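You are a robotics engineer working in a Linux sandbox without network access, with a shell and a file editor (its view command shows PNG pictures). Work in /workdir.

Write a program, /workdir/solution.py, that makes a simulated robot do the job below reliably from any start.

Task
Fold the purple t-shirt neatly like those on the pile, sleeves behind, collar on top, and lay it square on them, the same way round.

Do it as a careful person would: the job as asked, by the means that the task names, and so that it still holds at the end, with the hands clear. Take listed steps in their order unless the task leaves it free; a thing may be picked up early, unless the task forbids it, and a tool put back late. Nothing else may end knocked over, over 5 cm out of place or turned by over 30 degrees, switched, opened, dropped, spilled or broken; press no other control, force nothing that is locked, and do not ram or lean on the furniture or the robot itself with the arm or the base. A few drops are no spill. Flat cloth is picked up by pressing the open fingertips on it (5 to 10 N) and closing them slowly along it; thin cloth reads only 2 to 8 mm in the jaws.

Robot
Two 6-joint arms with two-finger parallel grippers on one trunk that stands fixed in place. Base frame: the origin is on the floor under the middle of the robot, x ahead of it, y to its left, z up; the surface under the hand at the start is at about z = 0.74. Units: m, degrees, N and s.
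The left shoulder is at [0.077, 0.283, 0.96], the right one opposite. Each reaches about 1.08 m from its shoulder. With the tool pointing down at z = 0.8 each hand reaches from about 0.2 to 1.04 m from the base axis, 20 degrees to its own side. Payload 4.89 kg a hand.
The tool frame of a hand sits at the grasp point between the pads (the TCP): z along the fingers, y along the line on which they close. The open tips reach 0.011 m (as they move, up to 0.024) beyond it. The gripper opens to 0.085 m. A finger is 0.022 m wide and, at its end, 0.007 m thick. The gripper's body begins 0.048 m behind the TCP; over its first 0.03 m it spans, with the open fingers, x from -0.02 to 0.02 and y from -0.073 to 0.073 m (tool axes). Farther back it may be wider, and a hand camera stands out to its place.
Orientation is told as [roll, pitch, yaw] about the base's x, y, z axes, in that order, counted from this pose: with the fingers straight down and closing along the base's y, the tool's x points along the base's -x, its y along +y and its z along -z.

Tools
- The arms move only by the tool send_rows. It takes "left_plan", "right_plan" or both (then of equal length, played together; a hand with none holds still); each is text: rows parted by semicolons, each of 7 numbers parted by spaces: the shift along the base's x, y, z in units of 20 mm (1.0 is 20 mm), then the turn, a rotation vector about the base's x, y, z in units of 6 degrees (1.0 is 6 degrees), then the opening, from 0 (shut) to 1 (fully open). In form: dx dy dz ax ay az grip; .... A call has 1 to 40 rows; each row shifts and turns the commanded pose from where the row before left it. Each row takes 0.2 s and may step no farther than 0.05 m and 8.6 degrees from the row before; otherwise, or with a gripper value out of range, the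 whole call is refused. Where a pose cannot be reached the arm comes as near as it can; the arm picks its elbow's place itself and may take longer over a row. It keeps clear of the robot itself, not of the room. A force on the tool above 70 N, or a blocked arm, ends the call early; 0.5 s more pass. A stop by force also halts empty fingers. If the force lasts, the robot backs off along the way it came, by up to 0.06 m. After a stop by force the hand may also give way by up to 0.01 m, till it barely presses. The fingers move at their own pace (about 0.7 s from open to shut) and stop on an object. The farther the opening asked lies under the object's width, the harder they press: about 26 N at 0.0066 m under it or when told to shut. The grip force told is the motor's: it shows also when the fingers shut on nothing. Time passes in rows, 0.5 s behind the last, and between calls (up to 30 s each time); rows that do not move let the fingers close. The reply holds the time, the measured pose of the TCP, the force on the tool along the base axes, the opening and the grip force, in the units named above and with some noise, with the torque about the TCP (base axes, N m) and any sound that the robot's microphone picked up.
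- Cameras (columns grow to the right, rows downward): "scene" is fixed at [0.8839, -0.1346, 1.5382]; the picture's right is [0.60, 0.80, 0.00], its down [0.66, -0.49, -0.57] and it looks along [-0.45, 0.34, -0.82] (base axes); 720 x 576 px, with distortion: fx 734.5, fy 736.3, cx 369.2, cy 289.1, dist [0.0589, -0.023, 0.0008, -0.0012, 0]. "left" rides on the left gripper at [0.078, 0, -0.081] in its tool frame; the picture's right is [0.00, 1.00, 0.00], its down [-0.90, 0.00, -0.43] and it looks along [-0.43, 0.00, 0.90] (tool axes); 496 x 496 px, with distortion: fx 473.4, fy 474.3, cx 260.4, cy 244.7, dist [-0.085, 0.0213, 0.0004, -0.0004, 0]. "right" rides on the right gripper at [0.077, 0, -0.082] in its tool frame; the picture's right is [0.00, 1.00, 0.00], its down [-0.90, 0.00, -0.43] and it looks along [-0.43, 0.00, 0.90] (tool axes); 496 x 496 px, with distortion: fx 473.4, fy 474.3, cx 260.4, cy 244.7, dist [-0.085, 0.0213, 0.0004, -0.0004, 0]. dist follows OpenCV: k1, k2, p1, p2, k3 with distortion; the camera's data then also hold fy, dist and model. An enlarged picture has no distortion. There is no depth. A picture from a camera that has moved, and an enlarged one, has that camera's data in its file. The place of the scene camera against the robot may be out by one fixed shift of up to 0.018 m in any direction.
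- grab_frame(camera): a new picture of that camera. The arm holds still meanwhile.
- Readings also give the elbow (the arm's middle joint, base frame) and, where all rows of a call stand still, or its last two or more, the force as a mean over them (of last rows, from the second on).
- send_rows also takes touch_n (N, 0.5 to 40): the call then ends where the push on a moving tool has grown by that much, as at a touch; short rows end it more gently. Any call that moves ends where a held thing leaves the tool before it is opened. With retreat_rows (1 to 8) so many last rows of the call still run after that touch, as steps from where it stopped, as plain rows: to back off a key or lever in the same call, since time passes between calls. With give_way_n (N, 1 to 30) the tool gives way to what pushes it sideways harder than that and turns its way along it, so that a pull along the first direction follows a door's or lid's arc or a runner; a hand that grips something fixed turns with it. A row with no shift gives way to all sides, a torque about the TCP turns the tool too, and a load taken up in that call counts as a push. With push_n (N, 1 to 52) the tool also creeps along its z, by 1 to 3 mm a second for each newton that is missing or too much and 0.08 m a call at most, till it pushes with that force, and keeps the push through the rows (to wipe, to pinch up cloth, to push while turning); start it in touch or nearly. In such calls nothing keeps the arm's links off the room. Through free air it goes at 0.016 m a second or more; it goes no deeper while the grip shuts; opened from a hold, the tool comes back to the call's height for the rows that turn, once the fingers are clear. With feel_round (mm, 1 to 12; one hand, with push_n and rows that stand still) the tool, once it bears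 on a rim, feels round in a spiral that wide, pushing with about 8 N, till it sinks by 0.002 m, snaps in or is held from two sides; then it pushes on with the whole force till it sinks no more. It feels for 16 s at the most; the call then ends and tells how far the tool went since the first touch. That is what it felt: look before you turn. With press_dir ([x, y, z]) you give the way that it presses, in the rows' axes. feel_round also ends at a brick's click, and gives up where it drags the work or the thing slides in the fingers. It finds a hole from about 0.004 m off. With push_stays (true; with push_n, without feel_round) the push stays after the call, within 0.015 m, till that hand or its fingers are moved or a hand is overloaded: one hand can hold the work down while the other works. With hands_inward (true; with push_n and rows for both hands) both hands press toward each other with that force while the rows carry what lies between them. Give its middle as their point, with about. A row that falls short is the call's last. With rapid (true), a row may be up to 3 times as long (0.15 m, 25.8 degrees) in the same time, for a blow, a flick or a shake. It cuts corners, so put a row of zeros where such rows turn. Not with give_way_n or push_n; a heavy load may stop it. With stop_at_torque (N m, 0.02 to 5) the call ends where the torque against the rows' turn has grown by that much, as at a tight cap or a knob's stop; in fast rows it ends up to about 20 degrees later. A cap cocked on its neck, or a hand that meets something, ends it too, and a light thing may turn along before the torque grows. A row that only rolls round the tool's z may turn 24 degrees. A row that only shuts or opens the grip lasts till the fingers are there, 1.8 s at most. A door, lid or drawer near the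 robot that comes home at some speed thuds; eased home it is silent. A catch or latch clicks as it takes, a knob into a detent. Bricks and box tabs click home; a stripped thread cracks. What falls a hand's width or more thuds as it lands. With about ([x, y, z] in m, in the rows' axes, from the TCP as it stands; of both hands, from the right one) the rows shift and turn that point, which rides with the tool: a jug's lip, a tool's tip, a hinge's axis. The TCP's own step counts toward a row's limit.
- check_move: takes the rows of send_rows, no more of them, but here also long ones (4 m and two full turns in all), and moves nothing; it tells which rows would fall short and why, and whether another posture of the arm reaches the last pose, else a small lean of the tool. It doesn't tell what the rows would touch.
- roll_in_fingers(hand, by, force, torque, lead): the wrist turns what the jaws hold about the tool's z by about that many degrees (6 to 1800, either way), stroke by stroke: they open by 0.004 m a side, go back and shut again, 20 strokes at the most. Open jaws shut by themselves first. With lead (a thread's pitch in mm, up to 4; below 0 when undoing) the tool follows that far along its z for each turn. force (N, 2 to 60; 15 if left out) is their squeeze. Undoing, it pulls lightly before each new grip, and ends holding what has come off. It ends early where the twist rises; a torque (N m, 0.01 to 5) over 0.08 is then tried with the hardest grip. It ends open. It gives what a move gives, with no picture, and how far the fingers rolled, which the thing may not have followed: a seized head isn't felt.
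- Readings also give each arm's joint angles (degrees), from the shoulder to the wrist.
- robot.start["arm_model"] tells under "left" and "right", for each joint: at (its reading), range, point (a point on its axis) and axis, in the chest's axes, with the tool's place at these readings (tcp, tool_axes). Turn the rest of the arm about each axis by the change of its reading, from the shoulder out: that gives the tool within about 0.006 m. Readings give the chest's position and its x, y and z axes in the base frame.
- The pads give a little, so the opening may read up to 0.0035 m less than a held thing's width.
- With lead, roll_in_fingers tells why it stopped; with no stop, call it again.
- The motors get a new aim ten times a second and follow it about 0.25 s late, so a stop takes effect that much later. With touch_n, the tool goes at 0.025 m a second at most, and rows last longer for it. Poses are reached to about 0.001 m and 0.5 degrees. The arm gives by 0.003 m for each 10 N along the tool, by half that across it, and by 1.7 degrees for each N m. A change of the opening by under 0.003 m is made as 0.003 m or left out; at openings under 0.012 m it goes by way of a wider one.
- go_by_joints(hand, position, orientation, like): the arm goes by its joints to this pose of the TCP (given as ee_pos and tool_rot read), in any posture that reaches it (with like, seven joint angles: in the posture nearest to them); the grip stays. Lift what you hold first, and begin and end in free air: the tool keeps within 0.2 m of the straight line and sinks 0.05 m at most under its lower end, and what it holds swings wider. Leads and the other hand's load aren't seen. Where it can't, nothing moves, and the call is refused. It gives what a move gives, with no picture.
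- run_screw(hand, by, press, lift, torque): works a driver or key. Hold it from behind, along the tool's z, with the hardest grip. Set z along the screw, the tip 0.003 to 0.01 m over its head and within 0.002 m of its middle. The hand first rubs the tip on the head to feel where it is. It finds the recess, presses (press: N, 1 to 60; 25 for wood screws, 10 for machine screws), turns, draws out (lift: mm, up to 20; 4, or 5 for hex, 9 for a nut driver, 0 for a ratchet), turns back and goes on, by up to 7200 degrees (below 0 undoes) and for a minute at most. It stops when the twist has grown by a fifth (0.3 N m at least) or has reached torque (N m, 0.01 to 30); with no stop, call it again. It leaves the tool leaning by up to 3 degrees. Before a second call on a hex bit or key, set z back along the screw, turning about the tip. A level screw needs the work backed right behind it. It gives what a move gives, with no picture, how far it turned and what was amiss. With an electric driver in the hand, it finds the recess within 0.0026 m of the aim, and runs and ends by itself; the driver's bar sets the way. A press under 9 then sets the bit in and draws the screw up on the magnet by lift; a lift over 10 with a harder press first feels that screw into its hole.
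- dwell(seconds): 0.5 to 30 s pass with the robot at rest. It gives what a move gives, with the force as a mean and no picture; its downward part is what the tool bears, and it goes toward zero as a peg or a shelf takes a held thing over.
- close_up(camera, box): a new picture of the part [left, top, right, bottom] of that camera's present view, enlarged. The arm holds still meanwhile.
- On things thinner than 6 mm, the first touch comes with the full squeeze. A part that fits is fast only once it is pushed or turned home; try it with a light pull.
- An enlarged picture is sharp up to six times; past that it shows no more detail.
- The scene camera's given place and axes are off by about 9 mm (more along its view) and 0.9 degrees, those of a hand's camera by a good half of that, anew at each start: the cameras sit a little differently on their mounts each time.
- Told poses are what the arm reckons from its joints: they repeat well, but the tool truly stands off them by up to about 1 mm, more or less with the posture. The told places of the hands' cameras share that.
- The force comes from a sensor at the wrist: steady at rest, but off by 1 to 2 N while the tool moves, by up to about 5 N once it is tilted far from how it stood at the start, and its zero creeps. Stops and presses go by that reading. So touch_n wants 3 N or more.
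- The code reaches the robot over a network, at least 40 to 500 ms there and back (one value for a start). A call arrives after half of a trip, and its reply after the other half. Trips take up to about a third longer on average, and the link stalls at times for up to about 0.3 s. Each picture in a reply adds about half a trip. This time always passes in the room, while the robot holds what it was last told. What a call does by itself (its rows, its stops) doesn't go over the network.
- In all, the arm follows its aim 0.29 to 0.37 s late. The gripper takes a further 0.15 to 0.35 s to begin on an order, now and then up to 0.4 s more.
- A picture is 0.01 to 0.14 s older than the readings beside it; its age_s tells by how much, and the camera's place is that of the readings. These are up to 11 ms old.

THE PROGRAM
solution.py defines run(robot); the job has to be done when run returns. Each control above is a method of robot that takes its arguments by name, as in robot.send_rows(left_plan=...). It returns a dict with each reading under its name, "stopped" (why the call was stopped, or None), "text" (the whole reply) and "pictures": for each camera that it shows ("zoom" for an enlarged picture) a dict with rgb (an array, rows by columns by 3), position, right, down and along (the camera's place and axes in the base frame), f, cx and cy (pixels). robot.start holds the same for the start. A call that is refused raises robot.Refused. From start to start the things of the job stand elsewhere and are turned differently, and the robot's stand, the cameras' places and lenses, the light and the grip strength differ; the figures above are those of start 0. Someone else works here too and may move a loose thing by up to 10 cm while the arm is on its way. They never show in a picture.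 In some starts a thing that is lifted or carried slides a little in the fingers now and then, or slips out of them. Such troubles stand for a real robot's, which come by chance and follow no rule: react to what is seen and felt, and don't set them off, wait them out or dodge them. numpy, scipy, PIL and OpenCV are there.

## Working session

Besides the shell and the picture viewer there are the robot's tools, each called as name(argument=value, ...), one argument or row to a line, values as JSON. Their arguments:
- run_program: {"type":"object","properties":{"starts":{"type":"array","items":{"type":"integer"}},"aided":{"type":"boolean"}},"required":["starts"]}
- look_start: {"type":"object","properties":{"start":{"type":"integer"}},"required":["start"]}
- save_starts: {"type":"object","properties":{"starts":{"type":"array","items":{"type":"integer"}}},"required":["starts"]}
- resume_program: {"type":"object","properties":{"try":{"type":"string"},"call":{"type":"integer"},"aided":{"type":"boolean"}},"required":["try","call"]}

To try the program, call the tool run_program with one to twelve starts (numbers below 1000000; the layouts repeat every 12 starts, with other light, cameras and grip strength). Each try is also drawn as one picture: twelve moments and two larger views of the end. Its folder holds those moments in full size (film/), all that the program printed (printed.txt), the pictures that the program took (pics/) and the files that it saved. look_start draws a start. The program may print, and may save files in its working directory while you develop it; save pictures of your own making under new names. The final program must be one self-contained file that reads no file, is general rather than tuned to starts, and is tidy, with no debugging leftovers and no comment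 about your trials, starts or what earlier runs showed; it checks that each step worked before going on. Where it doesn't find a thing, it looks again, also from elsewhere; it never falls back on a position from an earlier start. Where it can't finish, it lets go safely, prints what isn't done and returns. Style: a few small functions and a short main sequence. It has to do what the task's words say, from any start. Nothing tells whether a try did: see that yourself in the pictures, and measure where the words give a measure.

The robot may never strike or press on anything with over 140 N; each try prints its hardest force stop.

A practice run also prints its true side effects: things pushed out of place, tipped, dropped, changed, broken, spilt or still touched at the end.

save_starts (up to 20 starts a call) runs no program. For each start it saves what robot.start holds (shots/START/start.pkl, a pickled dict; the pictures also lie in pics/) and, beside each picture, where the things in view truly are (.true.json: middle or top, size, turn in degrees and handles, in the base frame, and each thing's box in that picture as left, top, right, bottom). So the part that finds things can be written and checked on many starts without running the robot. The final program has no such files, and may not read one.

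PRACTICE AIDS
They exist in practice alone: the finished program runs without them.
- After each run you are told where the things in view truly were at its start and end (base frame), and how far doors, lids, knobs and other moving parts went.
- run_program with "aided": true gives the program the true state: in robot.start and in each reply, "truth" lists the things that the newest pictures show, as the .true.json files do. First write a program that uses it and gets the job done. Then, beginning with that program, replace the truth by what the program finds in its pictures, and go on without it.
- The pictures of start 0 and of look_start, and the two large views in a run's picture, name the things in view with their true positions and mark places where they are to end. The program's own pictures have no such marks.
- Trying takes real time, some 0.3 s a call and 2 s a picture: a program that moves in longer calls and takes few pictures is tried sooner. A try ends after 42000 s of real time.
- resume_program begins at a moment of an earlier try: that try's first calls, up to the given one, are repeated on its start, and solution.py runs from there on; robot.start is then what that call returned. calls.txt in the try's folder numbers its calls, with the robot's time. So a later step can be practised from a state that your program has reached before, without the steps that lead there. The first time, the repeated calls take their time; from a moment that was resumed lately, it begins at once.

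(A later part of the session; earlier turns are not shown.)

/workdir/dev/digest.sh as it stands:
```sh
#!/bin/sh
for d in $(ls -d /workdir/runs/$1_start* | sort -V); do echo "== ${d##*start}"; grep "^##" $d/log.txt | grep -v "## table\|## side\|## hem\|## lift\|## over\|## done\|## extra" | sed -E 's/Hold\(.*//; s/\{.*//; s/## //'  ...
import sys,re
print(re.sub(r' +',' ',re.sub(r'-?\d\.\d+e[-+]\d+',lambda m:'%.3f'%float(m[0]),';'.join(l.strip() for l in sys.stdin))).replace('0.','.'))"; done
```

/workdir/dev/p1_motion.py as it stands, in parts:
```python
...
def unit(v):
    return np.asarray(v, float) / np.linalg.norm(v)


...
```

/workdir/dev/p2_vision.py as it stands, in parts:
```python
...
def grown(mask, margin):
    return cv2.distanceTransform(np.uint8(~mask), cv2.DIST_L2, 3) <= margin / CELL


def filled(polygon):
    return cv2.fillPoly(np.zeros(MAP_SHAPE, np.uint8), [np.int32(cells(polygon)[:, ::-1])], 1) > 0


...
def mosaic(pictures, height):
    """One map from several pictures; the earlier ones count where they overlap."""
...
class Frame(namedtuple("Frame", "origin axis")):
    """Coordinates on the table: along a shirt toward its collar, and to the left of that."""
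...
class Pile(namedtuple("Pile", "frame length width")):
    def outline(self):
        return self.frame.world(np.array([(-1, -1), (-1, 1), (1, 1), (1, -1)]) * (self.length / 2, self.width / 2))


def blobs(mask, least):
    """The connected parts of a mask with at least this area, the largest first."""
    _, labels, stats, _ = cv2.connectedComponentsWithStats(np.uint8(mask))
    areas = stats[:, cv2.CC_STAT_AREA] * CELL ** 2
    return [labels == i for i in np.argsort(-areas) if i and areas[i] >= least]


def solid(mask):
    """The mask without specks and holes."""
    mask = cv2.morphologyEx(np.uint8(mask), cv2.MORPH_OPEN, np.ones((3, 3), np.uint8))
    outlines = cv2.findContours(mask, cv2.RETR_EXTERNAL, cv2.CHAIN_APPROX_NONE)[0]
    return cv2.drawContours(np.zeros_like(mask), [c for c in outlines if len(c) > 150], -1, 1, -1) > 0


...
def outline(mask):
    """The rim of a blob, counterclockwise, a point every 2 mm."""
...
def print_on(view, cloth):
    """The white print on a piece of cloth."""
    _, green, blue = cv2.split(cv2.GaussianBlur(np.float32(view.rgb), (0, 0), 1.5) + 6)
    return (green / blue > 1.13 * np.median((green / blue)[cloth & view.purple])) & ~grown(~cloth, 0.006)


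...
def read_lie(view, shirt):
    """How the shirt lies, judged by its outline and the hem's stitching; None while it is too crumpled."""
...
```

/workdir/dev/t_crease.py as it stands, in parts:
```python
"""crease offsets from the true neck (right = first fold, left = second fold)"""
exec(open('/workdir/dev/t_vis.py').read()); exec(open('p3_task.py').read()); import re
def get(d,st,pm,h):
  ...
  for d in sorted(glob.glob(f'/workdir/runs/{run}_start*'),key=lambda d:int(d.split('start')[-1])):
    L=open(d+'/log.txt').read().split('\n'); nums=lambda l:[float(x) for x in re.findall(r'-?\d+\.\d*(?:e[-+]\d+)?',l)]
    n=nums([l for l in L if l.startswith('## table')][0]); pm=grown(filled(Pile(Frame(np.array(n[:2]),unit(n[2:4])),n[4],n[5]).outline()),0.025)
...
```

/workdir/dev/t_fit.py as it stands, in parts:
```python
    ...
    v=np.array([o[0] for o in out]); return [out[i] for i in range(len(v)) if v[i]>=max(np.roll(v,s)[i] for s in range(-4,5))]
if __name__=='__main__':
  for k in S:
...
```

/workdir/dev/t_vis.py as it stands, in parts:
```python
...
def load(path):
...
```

run_program(
  starts=[252,253,254,255,257,259,260,261,263,265,269,281],
  aided=true,
)

```text
start 252: the program ran to its end; ended at 247 s after 130 calls; force stops 0; side effects: none; picture: runs/029_start252/film.png
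truly, at the start (base frame, m): purple t-shirt middle [0.683, 0.095, 0.766], its own corners (two of the hem, then the upper outer ends) [[0.702, 0.094, 0.741], [0.652, 0.138, 0.741], [0.62, 0.166, 0.745], [0.768, 0.045, 0.741]], the middle of its top edge [0.647, 0.204, 0.741], 24% lying open; folded purple t-shirt middle [0.53, -0.288, 0.771], turned -84.0 degrees; folded purple t-shirt middle [0.542, -0.279, 0.75], turned -86.0 degrees
truly, at the end (base frame, m): purple t-shirt middle [0.505, -0.28, 0.799], its own corners (two of the hem, then the upper outer ends) [[0.588, -0.244, 0.786], [0.489, -0.293, 0.798], [0.521, -0.295, 0.785], [0.517, -0.244, 0.802]], the middle of its top edge [0.633, -0.275, 0.783], 26% lying open; folded purple t-shirt middle [0.53, -0.288, 0.771], turned -84.0 degrees
Not done: the shirt does not lie neatly folded on the pile (the shirt sticks out over the edge of the pile).

start 253: the program ran to its end; ended at 153 s after 78 calls; force stops 0; side effects: none; picture: runs/029_start253/film.png
truly, at the start (base frame, m): purple t-shirt middle [0.747, 0.122, 0.766], its own corners (two of the hem, then the upper outer ends) [[0.766, 0.124, 0.741], [0.711, 0.162, 0.741], [0.676, 0.185, 0.745], [0.838, 0.084, 0.741]], the middle of its top edge [0.698, 0.227, 0.741], 24% lying open; folded purple t-shirt middle [0.783, -0.168, 0.771], turned -57.0 degrees; folded purple t-shirt middle [0.788, -0.163, 0.75], turned -60.0 degrees
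truly, at the end (base frame, m): purple t-shirt middle [0.722, 0.197, 0.746], its own corners (two of the hem, then the upper outer ends) [[0.959, 0.297, 0.751], [0.93, 0.144, 0.746], [0.645, 0.17, 0.768], [0.657, 0.321, 0.741]], the middle of its top edge [0.518, 0.178, 0.742], 69% lying open
Not done: the shirt does not lie neatly folded on the pile (the hands cannot both reach the shirt's side).

start 254: the program ran to its end; ended at 227 s after 111 calls; force stops 0; side effects: none; picture: runs/029_start254/film.png
truly, at the start (base frame, m): purple t-shirt middle [0.566, -0.033, 0.766], its own corners (two of the hem, then the upper outer ends) [[0.582, -0.043, 0.741], [0.56, 0.02, 0.741], [0.545, 0.059, 0.745], [0.617, -0.118, 0.741]], the middle of its top edge [0.587, 0.08, 0.741], 24% lying open; folded purple t-shirt middle [0.516, -0.263, 0.771], turned -109.0 degrees; folded purple t-shirt middle [0.525, -0.26, 0.75], turned -112.0 degrees
truly, at the end (base frame, m): purple t-shirt middle [0.504, -0.266, 0.797], its own corners (two of the hem, then the upper outer ends) [[0.603, -0.26, 0.787], [0.562, -0.326, 0.785], [0.48, -0.305, 0.799], [0.522, -0.311, 0.794]], the middle of its top edge [0.615, -0.306, 0.783], 27% lying open; folded purple t-shirt middle [0.516, -0.263, 0.771], turned -109.0 degrees; folded purple t-shirt middle [0.525, -0.26, 0.75], turned -112.0 degrees

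start 255: the program ran to its end; ended at 254 s after 115 calls; force stops 0; side effects: none; picture: runs/029_start255/film.png
truly, at the start (base frame, m): purple t-shirt middle [0.67, 0.031, 0.766], its own corners (two of the hem, then the upper outer ends) [[0.686, 0.019, 0.741], [0.669, 0.084, 0.741], [0.658, 0.125, 0.745], [0.713, -0.058, 0.741]], the middle of its top edge [0.702, 0.141, 0.741], 24% lying open; folded purple t-shirt middle [0.626, -0.251, 0.771], turned -87.0 degrees; folded purple t-shirt middle [0.638, -0.245, 0.75], turned -89.0 degrees
truly, at the end (base frame, m): purple t-shirt middle [0.621, -0.255, 0.795], its own corners (two of the hem, then the upper outer ends) [[0.709, -0.205, 0.792], [0.691, -0.263, 0.787], [0.614, -0.303, 0.791], [0.622, -0.199, 0.79]], the middle of its top edge [0.739, -0.238, 0.783], 26% lying open

start 257: the program ran to its end; ended at 232 s after 115 calls; force stops 0; side effects: none; picture: runs/029_start257/film.png
truly, at the start (base frame, m): purple t-shirt middle [0.587, -0.306, 0.766], its own corners (two of the hem, then the upper outer ends) [[0.606, -0.307, 0.741], [0.559, -0.26, 0.741], [0.528, -0.231, 0.745], [0.67, -0.36, 0.741]], the middle of its top edge [0.558, -0.194, 0.741], 24% lying open; folded purple t-shirt middle [0.512, -0.6, 0.771], turned -100.0 degrees; folded purple t-shirt middle [0.522, -0.602, 0.75], turned -103.0 degrees
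truly, at the end (base frame, m): purple t-shirt middle [0.52, -0.592, 0.795], its own corners (two of the hem, then the upper outer ends) [[0.595, -0.588, 0.796], [0.591, -0.629, 0.789], [0.504, -0.621, 0.79], [0.546, -0.638, 0.79]], the middle of its top edge [0.631, -0.633, 0.773], 28% lying open; folded purple t-shirt middle [0.513, -0.6, 0.771], turned -100.0 degrees
Not done: the shirt does not lie neatly folded on the pile (the shirt does not lie smooth and square on the pile).

start 259: the program ran to its end; ended at 239 s after 108 calls; force stops 0; side effects: none; picture: runs/029_start259/film.png
truly, at the start (base frame, m): purple t-shirt middle [0.681, 0.134, 0.766], its own corners (two of the hem, then the upper outer ends) [[0.699, 0.13, 0.741], [0.656, 0.181, 0.741], [0.629, 0.213, 0.745], [0.758, 0.072, 0.741]], the middle of its top edge [0.661, 0.247, 0.741], 24% lying open; folded purple t-shirt middle [0.59, -0.363, 0.771], turned -66.0 degrees; folded purple t-shirt middle [0.597, -0.357, 0.75], turned -69.0 degrees; peg bowl middle [0.995, -0.5, 0.766], turned 90.0 degrees
truly, at the end (base frame, m): purple t-shirt middle [0.573, -0.374, 0.798], its own corners (two of the hem, then the upper outer ends) [[0.639, -0.291, 0.794], [0.614, -0.388, 0.785], [0.607, -0.389, 0.788], [0.585, -0.367, 0.786]], the middle of its top edge [0.692, -0.324, 0.784], 30% lying open; folded purple t-shirt middle [0.59, -0.363, 0.771], turned -66.0 degrees; folded purple t-shirt middle [0.597, -0.357, 0.75], turned -69.0 degrees

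start 260: the program ran to its end; ended at 224 s after 108 calls; force stops 0; side effects: none; picture: runs/029_start260/film.png
truly, at the start (base frame, m): purple t-shirt middle [0.484, -0.038, 0.766], its own corners (two of the hem, then the upper outer ends) [[0.5, -0.048, 0.741], [0.478, 0.015, 0.741], [0.463, 0.054, 0.745], [0.535, -0.123, 0.741]], the middle of its top edge [0.505, 0.075, 0.741], 24% lying open; folded purple t-shirt middle [0.384, -0.368, 0.771], turned -114.0 degrees; folded purple t-shirt middle [0.393, -0.363, 0.75], turned -116.0 degrees
truly, at the end (base frame, m): purple t-shirt middle [0.561, 0.046, 0.743], its own corners (two of the hem, then the upper outer ends) [[0.79, 0.195, 0.742], [0.772, -0.112, 0.746], [0.44, -0.186, 0.742], [0.454, 0.281, 0.749]], the middle of its top edge [0.362, 0.055, 0.742], 97% lying open; folded purple t-shirt middle [0.384, -0.368, 0.771], turned -114.0 degrees; folded purple t-shirt middle [0.393, -0.363, 0.75], turned -116.0 degrees
Not done: the shirt does not lie neatly folded on the pile (the shirt did not come to lie flat).

start 261: the program ran to its end; ended at 260 s after 125 calls; force stops 0; side effects: none; picture: runs/029_start261/film.png
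truly, at the start (base frame, m): purple t-shirt middle [0.675, 0.068, 0.766], its own corners (two of the hem, then the upper outer ends) [[0.692, 0.06, 0.741], [0.663, 0.12, 0.741], [0.645, 0.158, 0.745], [0.734, -0.011, 0.741]], the middle of its top edge [0.685, 0.183, 0.741], 24% lying open; folded purple t-shirt middle [0.576, -0.186, 0.771], turned -56.0 degrees; folded purple t-shirt middle [0.58, -0.18, 0.75], turned -58.0 degrees
truly, at the end (base frame, m): purple t-shirt middle [0.57, -0.19, 0.796], its own corners (two of the hem, then the upper outer ends) [[0.632, -0.124, 0.786], [0.635, -0.152, 0.795], [0.597, -0.246, 0.794], [0.553, -0.123, 0.791]], the middle of its top edge [0.664, -0.131, 0.785], 26% lying open

start 263: the program ran to its end; ended at 241 s after 113 calls; force stops 0; side effects: none; picture: runs/029_start263/film.png
truly, at the start (base frame, m): purple t-shirt middle [0.638, -0.04, 0.766], its own corners (two of the hem, then the upper outer ends) [[0.657, -0.04, 0.741], [0.606, 0.003, 0.741], [0.574, 0.03, 0.745], [0.724, -0.088, 0.741]], the middle of its top edge [0.6, 0.069, 0.741], 24% lying open; folded purple t-shirt middle [0.618, -0.321, 0.771], turned -80.0 degrees; folded purple t-shirt middle [0.629, -0.309, 0.75], turned -83.0 degrees
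truly, at the end (base frame, m): purple t-shirt middle [0.604, -0.322, 0.795], its own corners (two of the hem, then the upper outer ends) [[0.648, -0.25, 0.789], [0.684, -0.331, 0.79], [0.63, -0.348, 0.79], [0.602, -0.288, 0.8]], the middle of its top edge [0.719, -0.306, 0.783], 29% lying open; folded purple t-shirt middle [0.618, -0.321, 0.771], turned -80.0 degrees

start 265: the program ran to its end; ended at 279 s after 129 calls; force stops 0; side effects: none; picture: runs/029_start265/film.png
truly, at the start (base frame, m): purple t-shirt middle [0.747, 0.122, 0.766], its own corners (two of the hem, then the upper outer ends) [[0.766, 0.124, 0.741], [0.711, 0.162, 0.741], [0.676, 0.185, 0.745], [0.838, 0.084, 0.741]], the middle of its top edge [0.698, 0.227, 0.741], 24% lying open; folded purple t-shirt middle [0.783, -0.168, 0.771], turned -57.0 degrees; folded purple t-shirt middle [0.788, -0.163, 0.75], turned -60.0 degrees
truly, at the end (base frame, m): purple t-shirt middle [0.784, -0.174, 0.797], its own corners (two of the hem, then the upper outer ends) [[0.839, -0.098, 0.794], [0.835, -0.185, 0.789], [0.807, -0.216, 0.792], [0.773, -0.109, 0.791]], the middle of its top edge [0.885, -0.118, 0.783], 26% lying open

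start 269: the program ran to its end; ended at 233 s after 114 calls; force stops 0; side effects: none; picture: runs/029_start269/film.png
truly, at the start (base frame, m): purple t-shirt middle [0.587, -0.306, 0.766], its own corners (two of the hem, then the upper outer ends) [[0.606, -0.307, 0.741], [0.559, -0.26, 0.741], [0.528, -0.231, 0.745], [0.67, -0.36, 0.741]], the middle of its top edge [0.558, -0.194, 0.741], 24% lying open; folded purple t-shirt middle [0.512, -0.6, 0.771], turned -100.0 degrees; folded purple t-shirt middle [0.522, -0.602, 0.75], turned -103.0 degrees
truly, at the end (base frame, m): purple t-shirt middle [0.614, -0.005, 0.746], its own corners (two of the hem, then the upper outer ends) [[0.829, 0.128, 0.752], [0.82, -0.146, 0.751], [0.554, -0.182, 0.741], [0.514, 0.195, 0.741]], the middle of its top edge [0.405, -0.03, 0.746], 83% lying open; folded purple t-shirt middle [0.512, -0.6, 0.771], turned -100.0 degrees
Not done: the shirt does not lie neatly folded on the pile (the shirt did not come to lie flat).

start 281: the program ran to its end; ended at 241 s after 112 calls; force stops 0; side effects: none; picture: runs/029_start281/film.png
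truly, at the start (base frame, m): purple t-shirt middle [0.587, -0.306, 0.766], its own corners (two of the hem, then the upper outer ends) [[0.606, -0.307, 0.741], [0.559, -0.26, 0.741], [0.528, -0.231, 0.745], [0.67, -0.36, 0.741]], the middle of its top edge [0.558, -0.194, 0.741], 24% lying open; folded purple t-shirt middle [0.512, -0.6, 0.771], turned -100.0 degrees; folded purple t-shirt middle [0.522, -0.602, 0.75], turned -103.0 degrees
truly, at the end (base frame, m): purple t-shirt middle [0.496, -0.59, 0.796], its own corners (two of the hem, then the upper outer ends) [[0.587, -0.577, 0.791], [0.553, -0.624, 0.798], [0.495, -0.618, 0.803], [0.519, -0.63, 0.798]], the middle of its top edge [0.612, -0.607, 0.783], 27% lying open; folded purple t-shirt middle [0.512, -0.6, 0.771], turned -100.0 degrees
```

```bash
cd /workdir/dev; ./digest.sh 029; python3 t_true.py 029; python3 t_stroke.py 029 252,254,255,257,259,261,263,265,281 0.5 | cut -c1-150
```

```text
== 252
spread 0 [-] tips58;spread 1 [.750 .273 .402 80] hem0;spread 2 [.921 .304 .429 180] flat None;measure [ .415 .18 .994 178.037] [ .216 -.002];measure [ .239 .181 .987 178.537] [ .125 -.001];stack (26, 0);layers left 0 6.5;layers right 0 6.0;final [-.017 .001 .048 .796 .003 .958] [-.132 -.09 ] [.11 .094];final [-.014 .002 .048 .815 .005 .957] [-.132 -.091] [.111 .094];final [-.008 .004 .045 .811 .009 .952] [-.133 -.09 ] [.116 .093];final [-.008 .004 .046 .812 .009 .952] [-.133 -.09 ] [.116 .093];mishap the shirt sticks out over the edge of the pile
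== 253
spread 0 [-] tips58;spread 1 [.809 .257 .427 80] hem0;spread 2 [.929 .292 .450 180] flat None;mishap the hands cannot both reach the shirt's side
== 254
spread 0 [-] tips58;spread 1 [.835 .262 .420 85] hem0;spread 2 [.916 .270 .443 180] flat None;measure [ .423 .177 .994 -179.700] [.218 .006];measure [ .232 .181 .985 172.231] [.121 .006];stack (26, 0);layers left 0 7.100;layers right 0 6.5;final [-.023 -.004 .048 .791 .009 .988] [-.111 -.095] [.115 .092];final [-.018 -.003 .04 .874 .014 .983] [-.109 -.096] [.12 .092]
== 255
spread 0 [-] tips58;spread 1 [.841 .262 .411 80] hem0;spread 2 [.885 .281 .440 175] flat None;measure [.424 .172 .997 177.400] [ .218 -.001];measure [ .233 .178 .978 174.466] [.12 .002];stack (26, 0);layers left 0 9.700;layers right 0 6.899;final [-.028 -. .035 .86 .01 .976] [-.108 -.102] [.116 .086];final [-.016 -.001 .032 .912 .019 .972] [-.103 -.103] [.125 .087]
== 257
spread 0 [-] tips58;spread 1 [.784 .294 .396 75] hem0;spread 2 [.931 .306 .440 180] flat None;measure [ .423 .177 1.005 -178.800] [.22 .013];measure [ .229 .18 .991 -177.876] [.12 .011];stack (26, 0);layers left 163 8.0;layers right 0 7.2;rewipe;final [.012 .011 .046 .854 .025 .979] [-.103 -.088] [.131 .108];mishap the shirt does not lie smooth and square on the pile
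== 259
spread 0 [-] tips58;spread 1 [.863 .257 .420 85] hem0;spread 2 [.906 .280 .442 180] flat None;measure [ .43 .188 .978 -177.743] [.221 .004];measure [ .235 .193 .978 175.257] [.121 .003];stack (26, 0);layers left 0 6.5;layers right 0 7.100;final [-.031 -.01 .04 .88 .009 .98 ] [-.112 -.106] [.115 .103]
== 260
spread 0 [-] tips58;spread 1 [.750 .264 .411 85] hem0;spread 2 [.851 .266 .432 175] shoulders72;spread 3 [.764 .261 .366 70] hem0;spread 4 [.901 .249 .440 -175 UP] shoulders72;spread 5 [.806 .306 .380 65] hem0;mishap the shirt did not come to lie flat
== 261
spread 0 [-] tips58;spread 1 [.814 .277 .427 85] hem0;spread 2 [.922 .300 .442 180] flat None;measure [ .431 .175 .996 -179.500] [.222 .005];missed ['right'];measure [ .227 .181 .968 172.969] [.118 .001];stack (26, 0);layers left 0 7.6;layers right 0 7.3;final [-.037 -.003 .039 .84 -. .993] [-.109 -.094] [.105 .09 ];final [-.028 -.004 .033 .908 .004 .996] [-.106 -.094] [.109 .091];final [-.021 -.005 .033 .918 .01 1. ] [-.103 -.095] [.115 .091]
== 263
spread 0 [-] tips58;spread 1 [.760 .274 .394 80] hem0;spread 2 [.927 .302 .439 180] flat None;measure [ .42 .179 .989 -178.818] [.218 .002];measure [ .239 .182 .992 -178.818] [.125 .004];stack (26, 0);layers left 0 6.3;layers right 0 6.7;final [-.017 -.002 .042 .821 .005 .995] [-.119 -.1 ] [.11 .098];final [-.009 -.003 .039 .885 .019 .985] [-.118 -.101] [.124 .099]
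== 265
spread 0 [-] tips58;spread 1 [.799 .262 .420 80] hem0;spread 2 [.922 .282 .437 180] flat None;measure [ .43 .181 .983 -178.198] [.22 .008];measure [ .229 .185 .98 17.802] [.118 .007];stack (26, 0);layers left 0 6.8;layers right 0 6.8;final [-.031 -.003 .046 .778 .004 .998] [-.103 -.099] [.109 .089];final [-.028 -.003 .037 .831 .012 .985] [-.103 -.098] [.117 .089];final [-.019 -.003 .037 .829 .018 .982] [-.103 -.099] [.123 .091];final [-.012 -.003 .038 .818 .024 .976] [-.102 -.099] [.13 .09]
== 269
spread 0 [-] tips58;spread 1 [.769 .276 .407 80] hem0;spread 2 [.925 .290 .434 180] shoulders72;spread 3 [.771 .274 .372 75 UP] hem0F;spread 4 [.898 .296 .422 175] shoulders72;spread 5 [.770 .299 .384 65 UP] hem0F;mishap the shirt did not come to lie flat
== 281
spread 0 [-] tips58;spread 1 [.846 .272 .424 85] hem0;spread 2 [.926 .277 .446 175] flat None;measure [.424 .178 .986 179.800] [.218 .008];measure [ .229 .181 .984 -179.654] [.118 .005];stack (26, 0);layers left 1148 7.5;layers right 0 7.2;rewipe;final [-.03 .011 .041 .89 .006 1.004] [-.114 -.088] [.112 .106]
252 L 239 table: neck-fold 230 neck-hem  61 | pile: neck-fold 198 neck-hem  89 | neck  99   5 mid -27  10 near  -83  -82, -116  85 far 100  -76,  84  88 h 49 (45)
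254 L 232 table: neck-fold 226 neck-hem  55 | pile: neck-fold 209 neck-hem  34 | neck 106  -8 mid -13  -6 near -108  -88,  -97  86 far  96  -82,  92  77 h 46 (44)
255 L 233 table: neck-fold 229 neck-hem  57 | pile: neck-fold 211 neck-hem  37 | neck 107   6 mid -11  -3 near  -98 -100, -108  76 far  87  -85,  86  85 h 40 (40)
257 L 229 table: neck-fold 224 neck-hem  41 | pile: neck-fold 207 neck-hem  42 | neck 123 -12 mid   6   9 near  -90  -74,  -79 109 far 112  -84, 128  77 h 44 (41)
259 L 235 table: neck-fold 234 neck-hem  81 | pile: neck-fold 219 neck-hem  66 | neck 109  -6 mid -20  -3 near -109  -96, -111  93 far  91  -92,  90  82 h 46 (46)
263 L 239 table: neck-fold 228 neck-hem  65 | pile: neck-fold 214 neck-hem  49 | neck  99  -2 mid -17   1 near -109  -99, -120  89 far 104  -76,  83  88 h 43 (55)
265 L 229 table: neck-fold 220 neck-hem  65 | pile: neck-fold 199 neck-hem  44 | neck  98 -14 mid -12  -6 near  -97  -89, -105  88 far  91  -88,  94  70 h 47 (48)
281 L 229 table: neck-fold 222 neck-hem  68 | pile: neck-fold 211 neck-hem  42 | neck 100  10 mid -17   7 near -114  -72, -108 104 far  85  -81,  87 101 h 40 (48)
mean [233, 227, 62, 209, 50, 105, -3, -14, 1, -101, -87, -105, 91, 96, -83, 93, 83, 44, 46]
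252 /v101_done neck [99.  5.] 1 hem [ 61. -41.] near [-116.  -83.] far [ 84. 100.] mid [-27.  10.] h 49
252 /v108_done neck [100.   4.] 1 hem [ 61. -41.] near [-116.  -83.] far [ 84. 100.] mid [-26.  10.] h 49
252 /v115_done neck [103.   2.] 1 hem [ 62. -41.] near [-112.  -83.] far [ 85. 102.] mid [-24.  11.] h 50
254 /v099_done neck [106.  -8.] 1 hem [80. 64.] near [-108.  -97.] far [92. 96.] mid [-13.  -6.] h 46
254 /v106_done neck [108.  -8.] 1 hem [81. 64.] near [-107.  -96.] far [93. 98.] mid [-10.  -7.] h 46
255 /v103_done neck [107.   6.] 1 hem [82. 59.] near [-108.  -98.] far [86. 87.] mid [-11.  -3.] h 40
255 /v110_done neck [114.   7.] 1 hem [85. 64.] near [-104.  -91.] far [ 88. 111.] mid [-5. -4.] h 37
257 /v107_done neck [123. -12.] -9 hem [80. 83.] near [-90. -79.] far [112. 128.] mid [6. 9.] h 44
259 /v103_done neck [109.  -6.] 2 hem [74. 12.] near [-111. -109.] far [90. 91.] mid [-20.  -3.] h 46
261 /v106_done neck [94. -3.] 10 hem [80. 67.] near [-109. -102.] far [86. 96.] mid [-14.   1.] h 49
261 /v113_done neck [100.  -4.] 4 hem [80. 68.] near [-106.  -98.] far [82. 85.] mid [-10.   1.] h 38
261 /v120_done neck [104.  -4.] 3 hem [81. 68.] near [-103.  -94.] far [88. 91.] mid [-7.  0.] h 39
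263 /v101_done neck [99. -2.] 8 hem [37. 62.] near [-120. -109.] far [ 83. 104.] mid [-17.   1.] h 43
263 /v108_done neck [102.  -3.] 1 hem [42. 63.] near [-119. -107.] far [ 88. 112.] mid [-14.   1.] h 33
265 /v103_done neck [ 98. -14.] 1 hem [79. 31.] near [-105.  -97.] far [91. 94.] mid [-12.  -6.] h 47
265 /v110_done neck [101. -14.] 1 hem [80. 32.] near [-103.  -95.] far [95. 96.] mid [-10.  -6.] h 46
265 /v117_done neck [106. -14.] 1 hem [81. 32.] near [-99. -92.] far [94. 95.] mid [-7. -6.] h 44
265 /v124_done neck [113. -14.] 1 hem [85. 34.] near [-95. -86.] far [ 98. 102.] mid [-2. -6.] h 44
281 /v107_done neck [100.  10.] 1 hem [70. 45.] near [-114. -108.] far [85. 87.] mid [-17.   7.] h 40
```

View /tmp/a.png

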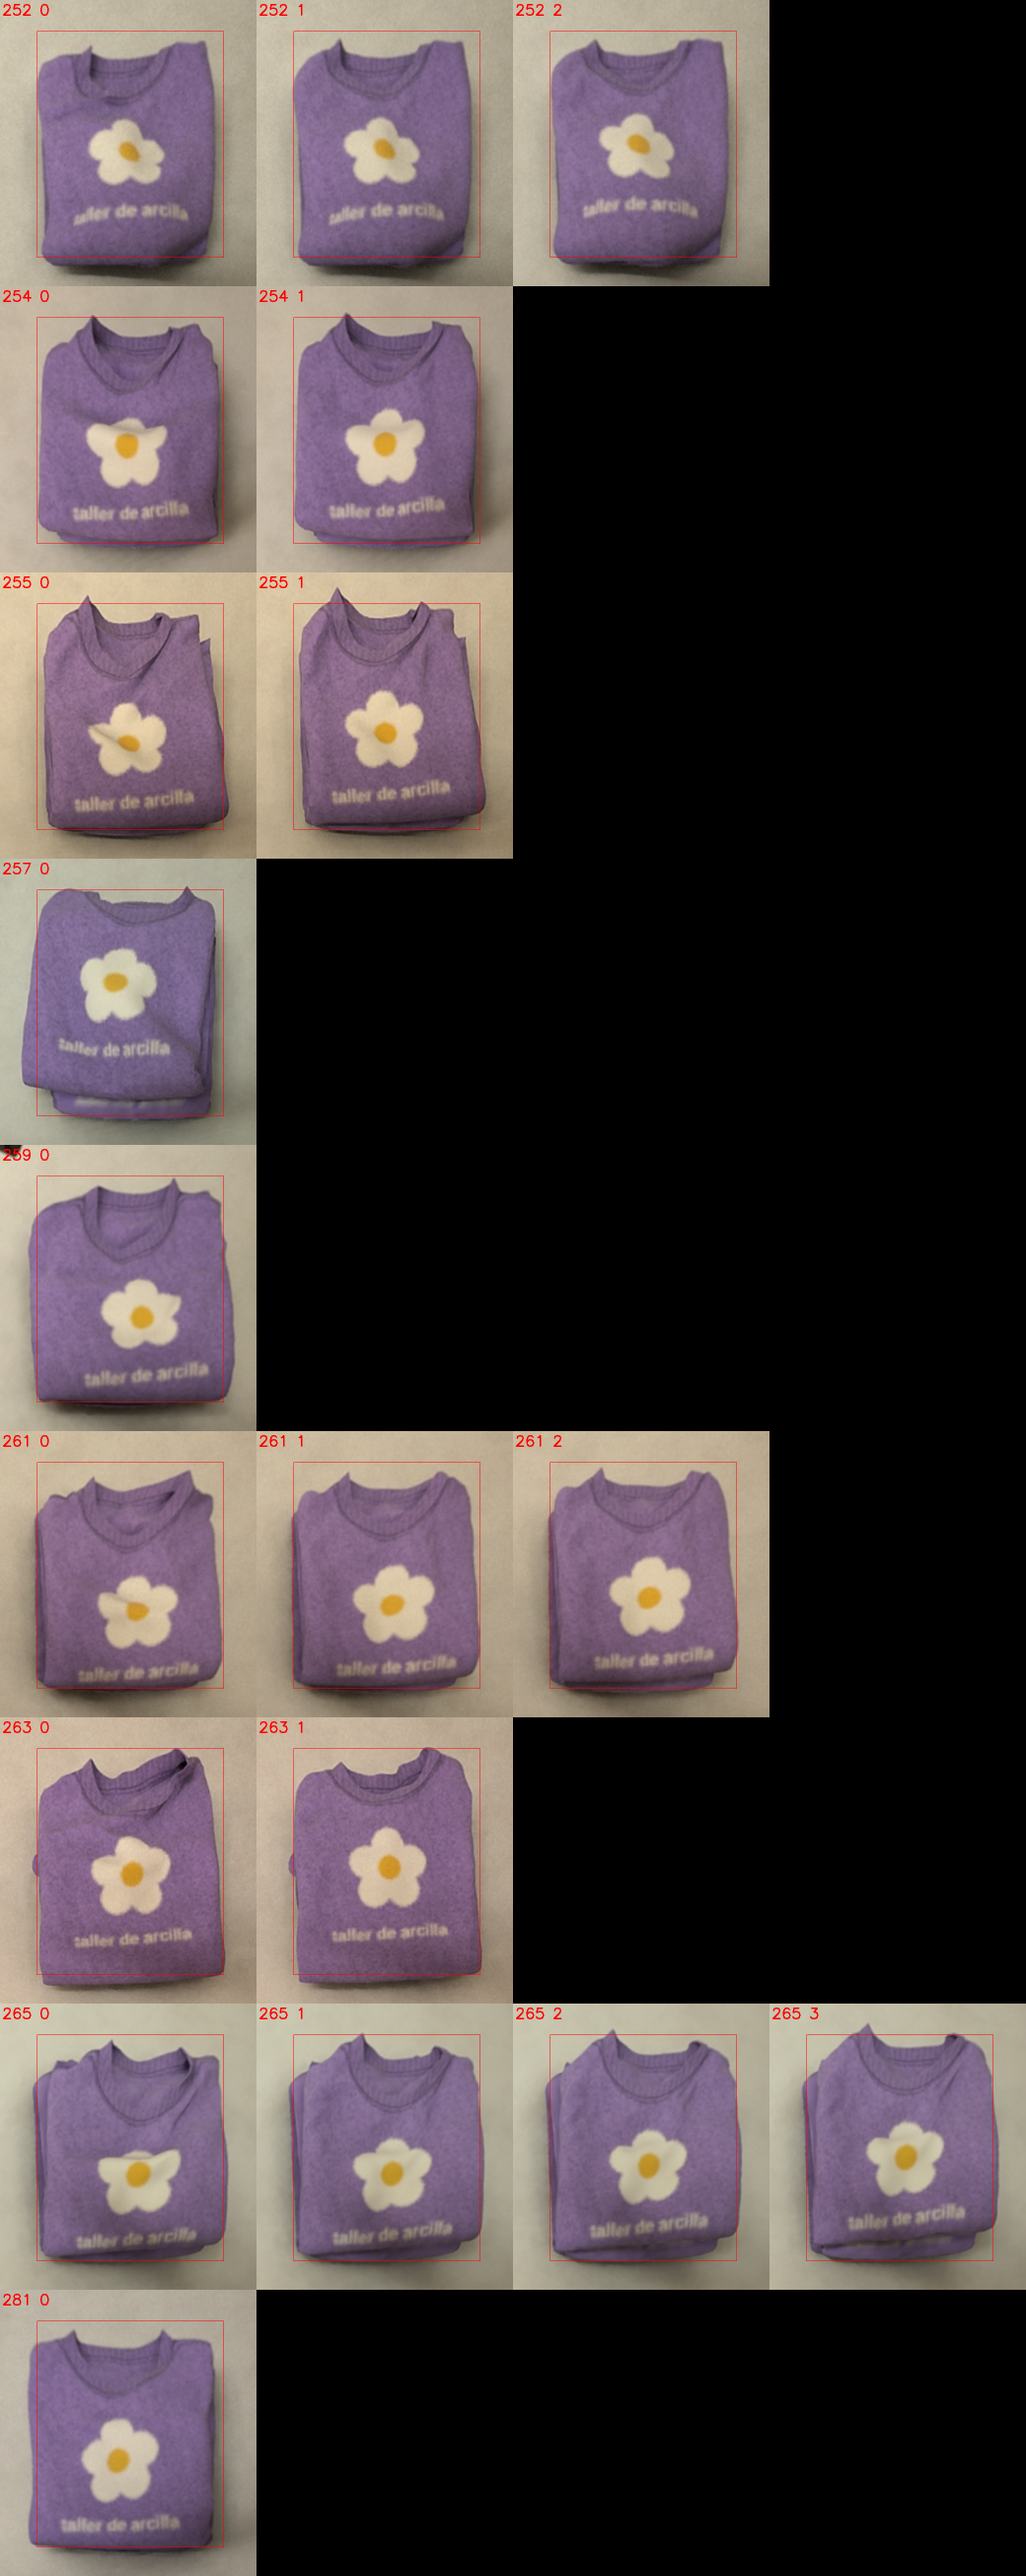

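```bash
cd /workdir/dev; python3 show.py 029 spread0,spread1,spread2,spread3,spread4 260,269 620 0.6 5; cp /tmp/a.png /tmp/b.png; awk '/## spread 2/{f=1} f{print}' ../runs/029_start253/log.txt | grep "##\|check\|v0" | cut -c1-300; grep -h "rewipe_scene\|done_right" ../runs/029_start257/log.txt ../runs/029_start281/log.txt | cut -c1-250; for d in ../runs/02[239]_start*; do grep -q "## hem" $d/log.txt && echo ${d##*start} $(grep "## table" $d/log.txt | sed -E 's/.*length=\(([0-9.]*)\).*/\1/') $(grep "## measure" $d/log.txt | head -2 | sed -E 's/## measure \[ *([0-9.]*).*/\1/'); done | tr '\n' ';'
```

```text
## spread 2 [0.929 0.292 0.450 180] flat None
## side 1 [0.017 0.150] [0.284 0.205] [0.928 0.129] [0.662 0.181 ] Frame(origin=([0.946 , 0.163]), axis=([-0.999 , 0.036]))
[69 v069_side1_left] {'own_corners': [[0.959, 0.297, 0.751], [0.93, 0.144, 0.746], [0.645, 0.17, 0.768], [0.657, 0.321, 0.741]], 'neck': [0.518, 0.178, 0.742], 'lies_open': 0.69, 'top_z': 0.768}
[70 check] ['(row 8: the arm would meet the other arm', '(row 5: the arm would meet the other arm']
[71 check] ['(row 8: the arm would meet the other arm', '(row 5: the arm would meet the other arm']
[72 check] ['(row 8: the arm would meet the other arm', '(row 7: the arm would meet the other arm']
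## mishap the hands cannot both reach the shirt's side
[102 v102_rewipe_scene] {'own_corners': [[0.591, -0.583, 0.796], [0.59, -0.628, 0.79], [0.492, -0.623, 0.791], [0.541, -0.636, 0.791]], 'neck': [0.612, -0.615, 0.784], 'lies_open': 0.26, 'top_z': 0.818}
[107 v107_done_right] {'own_corners': [[0.595, -0.588, 0.796], [0.591, -0.629, 0.789], [0.504, -0.621, 0.79], [0.546, -0.638, 0.79]], 'neck': [0.631, -0.633, 0.773], 'lies_open': 0.28, 'top_z': 0.826}
[109 v109_done_right] {'own_corners': [[0.595, -0.588, 0.796], [0.591, -0.629, 0.789], [0.504, -0.621, 0.79], [0.546, -0.638, 0.79]], 'neck': [0.631, -0.633, 0.773], 'lies_open': 0.28, 'top_z': 0.826}
[102 v102_rewipe_scene] {'own_corners': [[0.587, -0.577, 0.791], [0.553, -0.624, 0.798], [0.495, -0.618, 0.803], [0.519, -0.63, 0.798]], 'neck': [0.59, -0.603, 0.815], 'lies_open': 0.26, 'top_z': 0.833}
[107 v107_done_right] {'own_corners': [[0.587, -0.577, 0.791], [0.553, -0.624, 0.798], [0.495, -0.618, 0.803], [0.519, -0.63, 0.798]], 'neck': [0.612, -0.607, 0.783], 'lies_open': 0.27, 'top_z': 0.822}
[109 v109_done_right] {'own_corners': [[0.587, -0.577, 0.791], [0.553, -0.624, 0.798], [0.495, -0.618, 0.803], [0.519, -0.63, 0.798]], 'neck': [0.612, -0.607, 0.783], 'lies_open': 0.27, 'top_z': 0.822}
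228 0.208 4.250 0.227;229 0.209 0.428 0.219;230 0.211 4.250 2.300;231 0.211 0.429 0.227;232 0.212 0.422 0.236;233 0.213 0.422 0.229;234 0.212 4.220 0.225;235 0.211 0.425 0.229;236 0.212 0.423 0.237;238 0.212 0.428 0.229;239 0.212 4.180 2.360;240 0.212 0.418 0.229;242 0.213 0.419 0.234;243 0.212 0.425 0.22;244 0.212 0.422 0.227;245 0.212 0.423 0.226;246 0.212 4.210 2.290;247 0.208 0.424 0.222;248 0.212 4.190 2.300;249 0.212 4.220 0.231;251 0.211 0.423 0.226;252 0.213 0.415 0.239;254 0.211 4.230 0.232;255 0.212 4.240 0.233;257 0.212 4.230 0.229;259 0.212 0.43 0.235;261 0.210 4.310 0.227;263 0.211 0.42 0.239;265 0.211 0.43 0.229;281 0.212 4.240 0.229;
```

View /tmp/b.png

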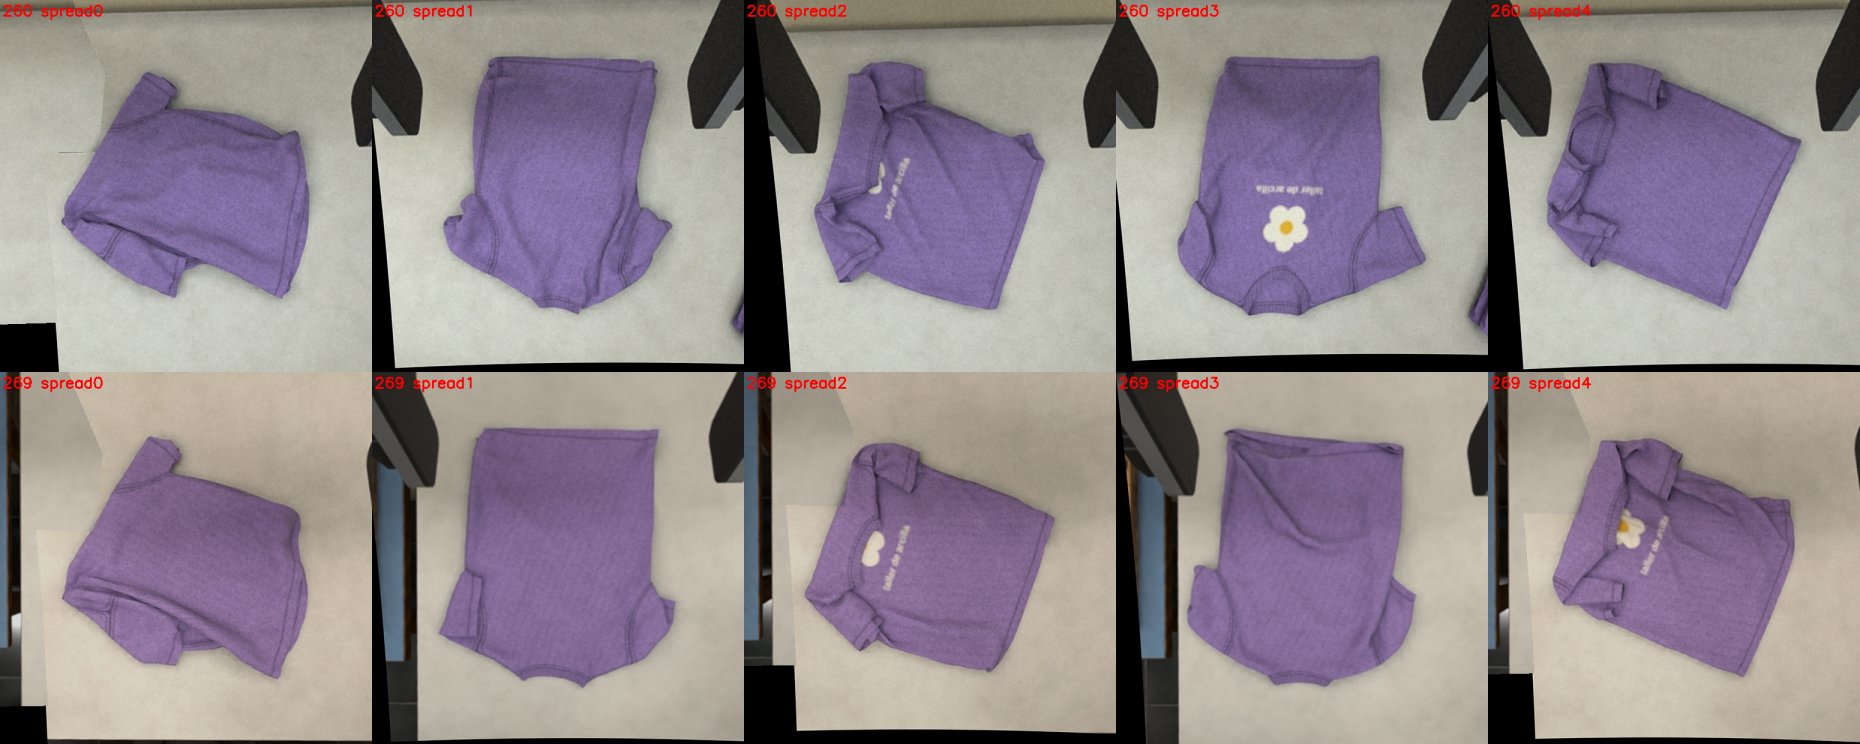

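```bash
cd /workdir/dev; cat > t_lie.py <<'E'
exec(open('/workdir/dev/t_vis.py').read()); import re
from multiprocessing import Pool
def one(d):
    L=open(d+'/log.txt').read(); out=[]
    n=[float(x) for x in re.findall(r'-?\d+\.\d*',[l for l in L.split('\n') if l.startswith('## table')][0])]
    pm=grown(filled(Pile(Frame(np.array(n[:2]),unit(n[2:4])),n[4],n[5]).outline()),0.025)
    pics=[]
    for l in L.split('\n'):
        m=re.match(r'\[\d+ (v\d+_\S+_(left|right))\]',l)
        if m: pics.append(m[1])
        elif l.startswith('## spread'):
            P=[load(d+'/'+p) for p in pics[-3:] if 'init' not in p]
            try:
                v=mosaic(P,0.745); sh=blobs(solid(v.purple&~pm),0.012)[0]; lie=read_lie(v,sh)
                out.append((d[-3:],l[10:62].split('Hold')[0],'print %d'%print_on(v,sh).sum(),'old %d'%np.sum(sh & ~v.purple & ~grown(~sh, 0.01)),'blunt %d'%lie.bluntness if lie else ''))
            except Exception as e: out.append((d[-3:],repr(e)))
        if l.startswith('##') or 'send17' in l: pics=[]
    return out
if __name__=='__main__':
    for o in Pool(8).map(one,[d for r in sys.argv[1].split(',') for d in sorted(glob.glob(f'/workdir/runs/{r}_start*'))]):
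        for x in o: print(*x)
E
python3 t_lie.py 019,020,022,023,029 > /tmp/lie.txt; echo "down, largest print:"; grep -v UP /tmp/lie.txt | grep print | awk '{for(i=1;i<=NF;i++) if($i=="print") print $(i+1), $0}' | sort -n | tail -12; echo "UP smallest:";  grep UP /tmp/lie.txt | awk '{for(i=1;i<=NF;i++) if($i=="print") print $(i+1), $0}' | sort -n | head -6; echo "near-flat rejected:"; grep -E " (-?17[05]|180)\]" /tmp/lie.txt | grep -v flat; echo flat blunt; grep flat /tmp/lie.txt | awk '{print $NF}' | sort -n | tr '\n' ' '
for d in ../runs/02[239]_start*; do grep -q "## over" $d/log.txt && echo ${d##*start} $(grep "## layers" $d/log.txt | tail -2 | awk '{print $5}'); done | tr '\n' ';'; python3 t_crease.py 022,023,029 2>&1 | cut -c1-80 | tail -40
```

```text
down, largest print:
911 223 3 [-] tips58  print 911 old 633 
972 207 5 [0.634 0.242 0.302 50] shoulders72  print 972 old 0 blunt 121
1004 215 2 [-] tips58  print 1004 old 199 
1019 222 3 [-] edge0  print 1019 old 213 
1092 225 3 [-] tips58  print 1092 old 308 
1127 220 1 [-] tips58  print 1127 old 366 
1155 219 2 [0.705 0.296 0.425 -24] shoulders72  print 1155 old 376 blunt 111
1179 222 4 [-] edge0F  print 1179 old 284 
1230 221 3 [-] edge0  print 1230 old 446 
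1242 225 2 [0.664 0.280 0.439 -19] shoulders72  print 1242 old 345 blunt 97
1335 218 2 [-] edge0  print 1335 old 593 
1879 260 3 [0.764 0.261 0.366 70] hem0  print 1879 old 752 blunt 136
UP smallest:
1372 220 2 [- UP] tips58  print 1372 old 802 
1391 237 3 [0.667 0.311 0.398 -165 UP] shoulders72  print 1391 old 913 blunt 99
1873 218 1 [- UP] tips58  print 1873 old 1390 
2149 225 6 [0.713 0.277 0.367 65 UP] hem0F  print 2149 old 972 blunt 97
2401 227 2 [0.663 0.223 0.419 20 UP] hem0F  print 2401 old 1288 blunt 113
2773 217 2 [0.655 0.243 0.373 70 UP] hem0F  print 2773 old 1514 blunt 96
near-flat rejected:
209 3 [0.810 0.248 0.422 175] shoulders72  print 0 old 0 blunt 113
211 4 [0.683 0.305 0.418 -170] shoulders0  print 0 old 0 blunt 96
215 6 [0.891 0.255 0.441 175] shoulders72  print 0 old 0 blunt 114
216 2 [0.855 0.241 0.456 -175] shoulders72  print 0 old 0 blunt 98
216 3 [0.833 0.233 0.447 175] hem0  print 0 old 0 blunt 118
216 4 [0.829 0.255 0.444 175] shoulders72  print 0 old 0 blunt 104
216 6 [0.840 0.288 0.432 180] shoulders72  print 0 old 0 blunt 105
217 0 [0.740 0.222 0.439 180] hem0  print 0 old 0 blunt 94
217 1 [0.780 0.234 0.444 175] shoulders72  print 0 old 0 blunt 92
219 6 [0.908 0.259 0.433 180] shoulders72  print 0 old 0 blunt 114
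222 5 [0.886 0.222 0.448 175] hem0  print 0 old 0 blunt 136
224 3 [0.916 0.259 0.425 170] hem0  print 0 old 0 blunt 102
225 5 [0.840 0.310 0.438 180] shoulders72  print 0 old 0 blunt 90
225 7 [0.858 0.301 0.434 180] shoulders72  print 0 old 0 blunt 104
226 2 [0.901 0.258 0.452 170] shoulders72  print 0 old 0 blunt 102
226 4 [0.765 0.278 0.442 180] hem0  print 0 old 0 blunt 95
226 5 [0.805 0.289 0.447 180] shoulders72  print 7 old 0 blunt 91
227 3 [0.665 0.234 0.412 175] shoulders0  print 3 old 0 blunt 110
227 6 [0.684 0.306 0.406 180] hem0  print 422 old 131 blunt 102
227 7 [0.715 0.312 0.413 -175] tips58  print 650 old 234 blunt 100
241 2 [0.910 0.283 0.438 180] shoulders72  print 0 old 0 blunt 119
260 2 [0.851 0.266 0.432 175] shoulders72  print 0 old 0 blunt 119
269 2 [0.925 0.290 0.434 180] shoulders72  print 0 old 0 blunt 116
269 4 [0.898 0.296 0.422 175] shoulders72  print 0 old 0 blunt 96
flat blunt
87 89 89 90 90 90 91 91 91 92 92 92 93 93 93 93 93 95 95 95 95 95 96 96 96 96 96 97 97 97 97 97 97 98 98 98 98 98 98 99 99 99 99 99 99 100 100 100 100 100 101 101 102 102 102 103 104 104 106 108 110 111 111 114 134 228 7.2 6.5;229 4.8 6.899;230 7.6 6.5;231 7.2 7.6;232 7.5 6.4;233 6.4 6.899;234 8.0 7.6;236 7.5 7.5;238 7.2 7.2;239 7.5 7.100;240 8.0 8.4;242 6.6 4.6;243 7.9 6.5;244 8.0 8.8;245 7.9 8.9;246 8.9 7.2;247 8.200 8.200;248 7.2 7.5;249 7.7 7.3;251 8.7 8.1;252 6.5 6.0;254 7.100 6.5;255 9.700 6.899;257 8.0 7.2;259 6.5 7.100;261 7.6 7.3;263 6.3 6.7;265 6.8 6.8;281 7.5 7.2;228 neck   3 | sleeve R 264 206 L 253 201 | right  89  86  84  80 | left  94  94
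229 neck   5 | sleeve R 301 183 L 272 200 | right  84  86  86  83 | left 108 111
230 neck   5 | sleeve R 281 183 L 330 191 | right  90  86  83  85 | left  88  89
231 neck   2 | sleeve R 259 199 L 281 208 | right  91  91  89  82 | left  96  93
232 neck  11 | sleeve R 255 191 L 287 201 | right  88  78  78  76 | left 109 115
233 neck   5 | sleeve R 280 189 L 323 198 | right  81  80  73  76 | left 104 109
234 neck   0 | sleeve R 281 207 L 326 179 | right  92  96  95  93 | left  82  85
235 neck   3 | sleeve R 245 192 L 299 241 | right 127 116 106 116 | left  90  90
236 neck   6 | sleeve R 301 185 L 271 210 | right  81  81  78  74 | left 103 114
238 neck  -1 | sleeve R 281 189 L 277 202 | right  96  91  90  89 | left  91  92
239 neck   3 | sleeve R 281 189 L 259 196 | right  78  82  83  80 | left  92  93
mean [  4. 275. 192. 289. 202.  91.  88.  86.  85.  96.  99.  97.  87.  -1.] 
sd   [ 3. 17.  8. 26. 15. 13. 10.  9. 11.  8. 11. 11. 13.  1.]
240 neck   9 | sleeve R 274 166 L 330 191 | right  98  93  80  88 | left  98 105
242 neck   4 | sleeve R 273 191 L 273 191 | right  89  88  88  85 | left  95  95
243 neck   1 | sleeve R 279 205 L 283 155 | right  92  98  96  89 | left  92  91
244 neck   6 | sleeve R 273 184 L 294 225 | right  82  79  77  80 | left 101 102
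245 neck   8 | sleeve R 278 210 L 338 196 | right  98  83  84  87 | left  96  96
246 neck   3 | sleeve R 274 205 L 273 184 | right  82  78  79  75 | left 101  93
248 neck   8 | sleeve R 274 188 L 328 169 | right  77  76  75  75 | left  90  95
249 neck   2 | sleeve R 273 189 L 296 194 | right  98  94  93  90 | left  82  85
251 neck   9 | sleeve R 273 181 L 293 217 | right  78  75  70  75 | left 108 101
mean [  5. 275. 191. 301. 191.  88.  85.  83.  83.  96.  96.  95.  87.  -1.] 
sd   [ 3.  2. 13. 23. 20.  8.  8.  8.  6.  7.  6.  7.  6.  1.]
252 neck   2 | sleeve R 274 210 L 273 189 | right  90  90  88  88 | left  89  89
254 neck   6 | sleeve R 273 184 L 302 236 | right  79  80  77  74 | left 102 102
255 neck  -3 | sleeve R 329 156 L 310 176 | right  84  85  87  87 | left  80  84
257 neck   8 | sleeve R 273 196 L 328 218 | right  72  74  73  69 | left 103 106
259 neck   3 | sleeve R 276 194 L 280 212 | right  94  91  93  89 | left  95  94
261 neck   3 | sleeve R 273 192 L 330 180 | right  87  82  78  80 | left  93  94
263 neck   5 | sleeve R 273 197 L 274 190 | right  89  87  86  83 | left  95  94
265 neck   5 | sleeve R 319 176 L 298 170 | right  81  83  81  79 | left 102 102
281 neck   7 | sleeve R 291 190 L 299 235 | right  85  76  82  80 | left  93 101
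mean [  4. 287. 188. 299. 201.  85.  83.  83.  81.  95.  96.  95.  90.  -1.] 
sd   [ 3. 21. 14. 20. 24.  6.  6.  6.  6.  7.  7.  7.  6.  1.]
```

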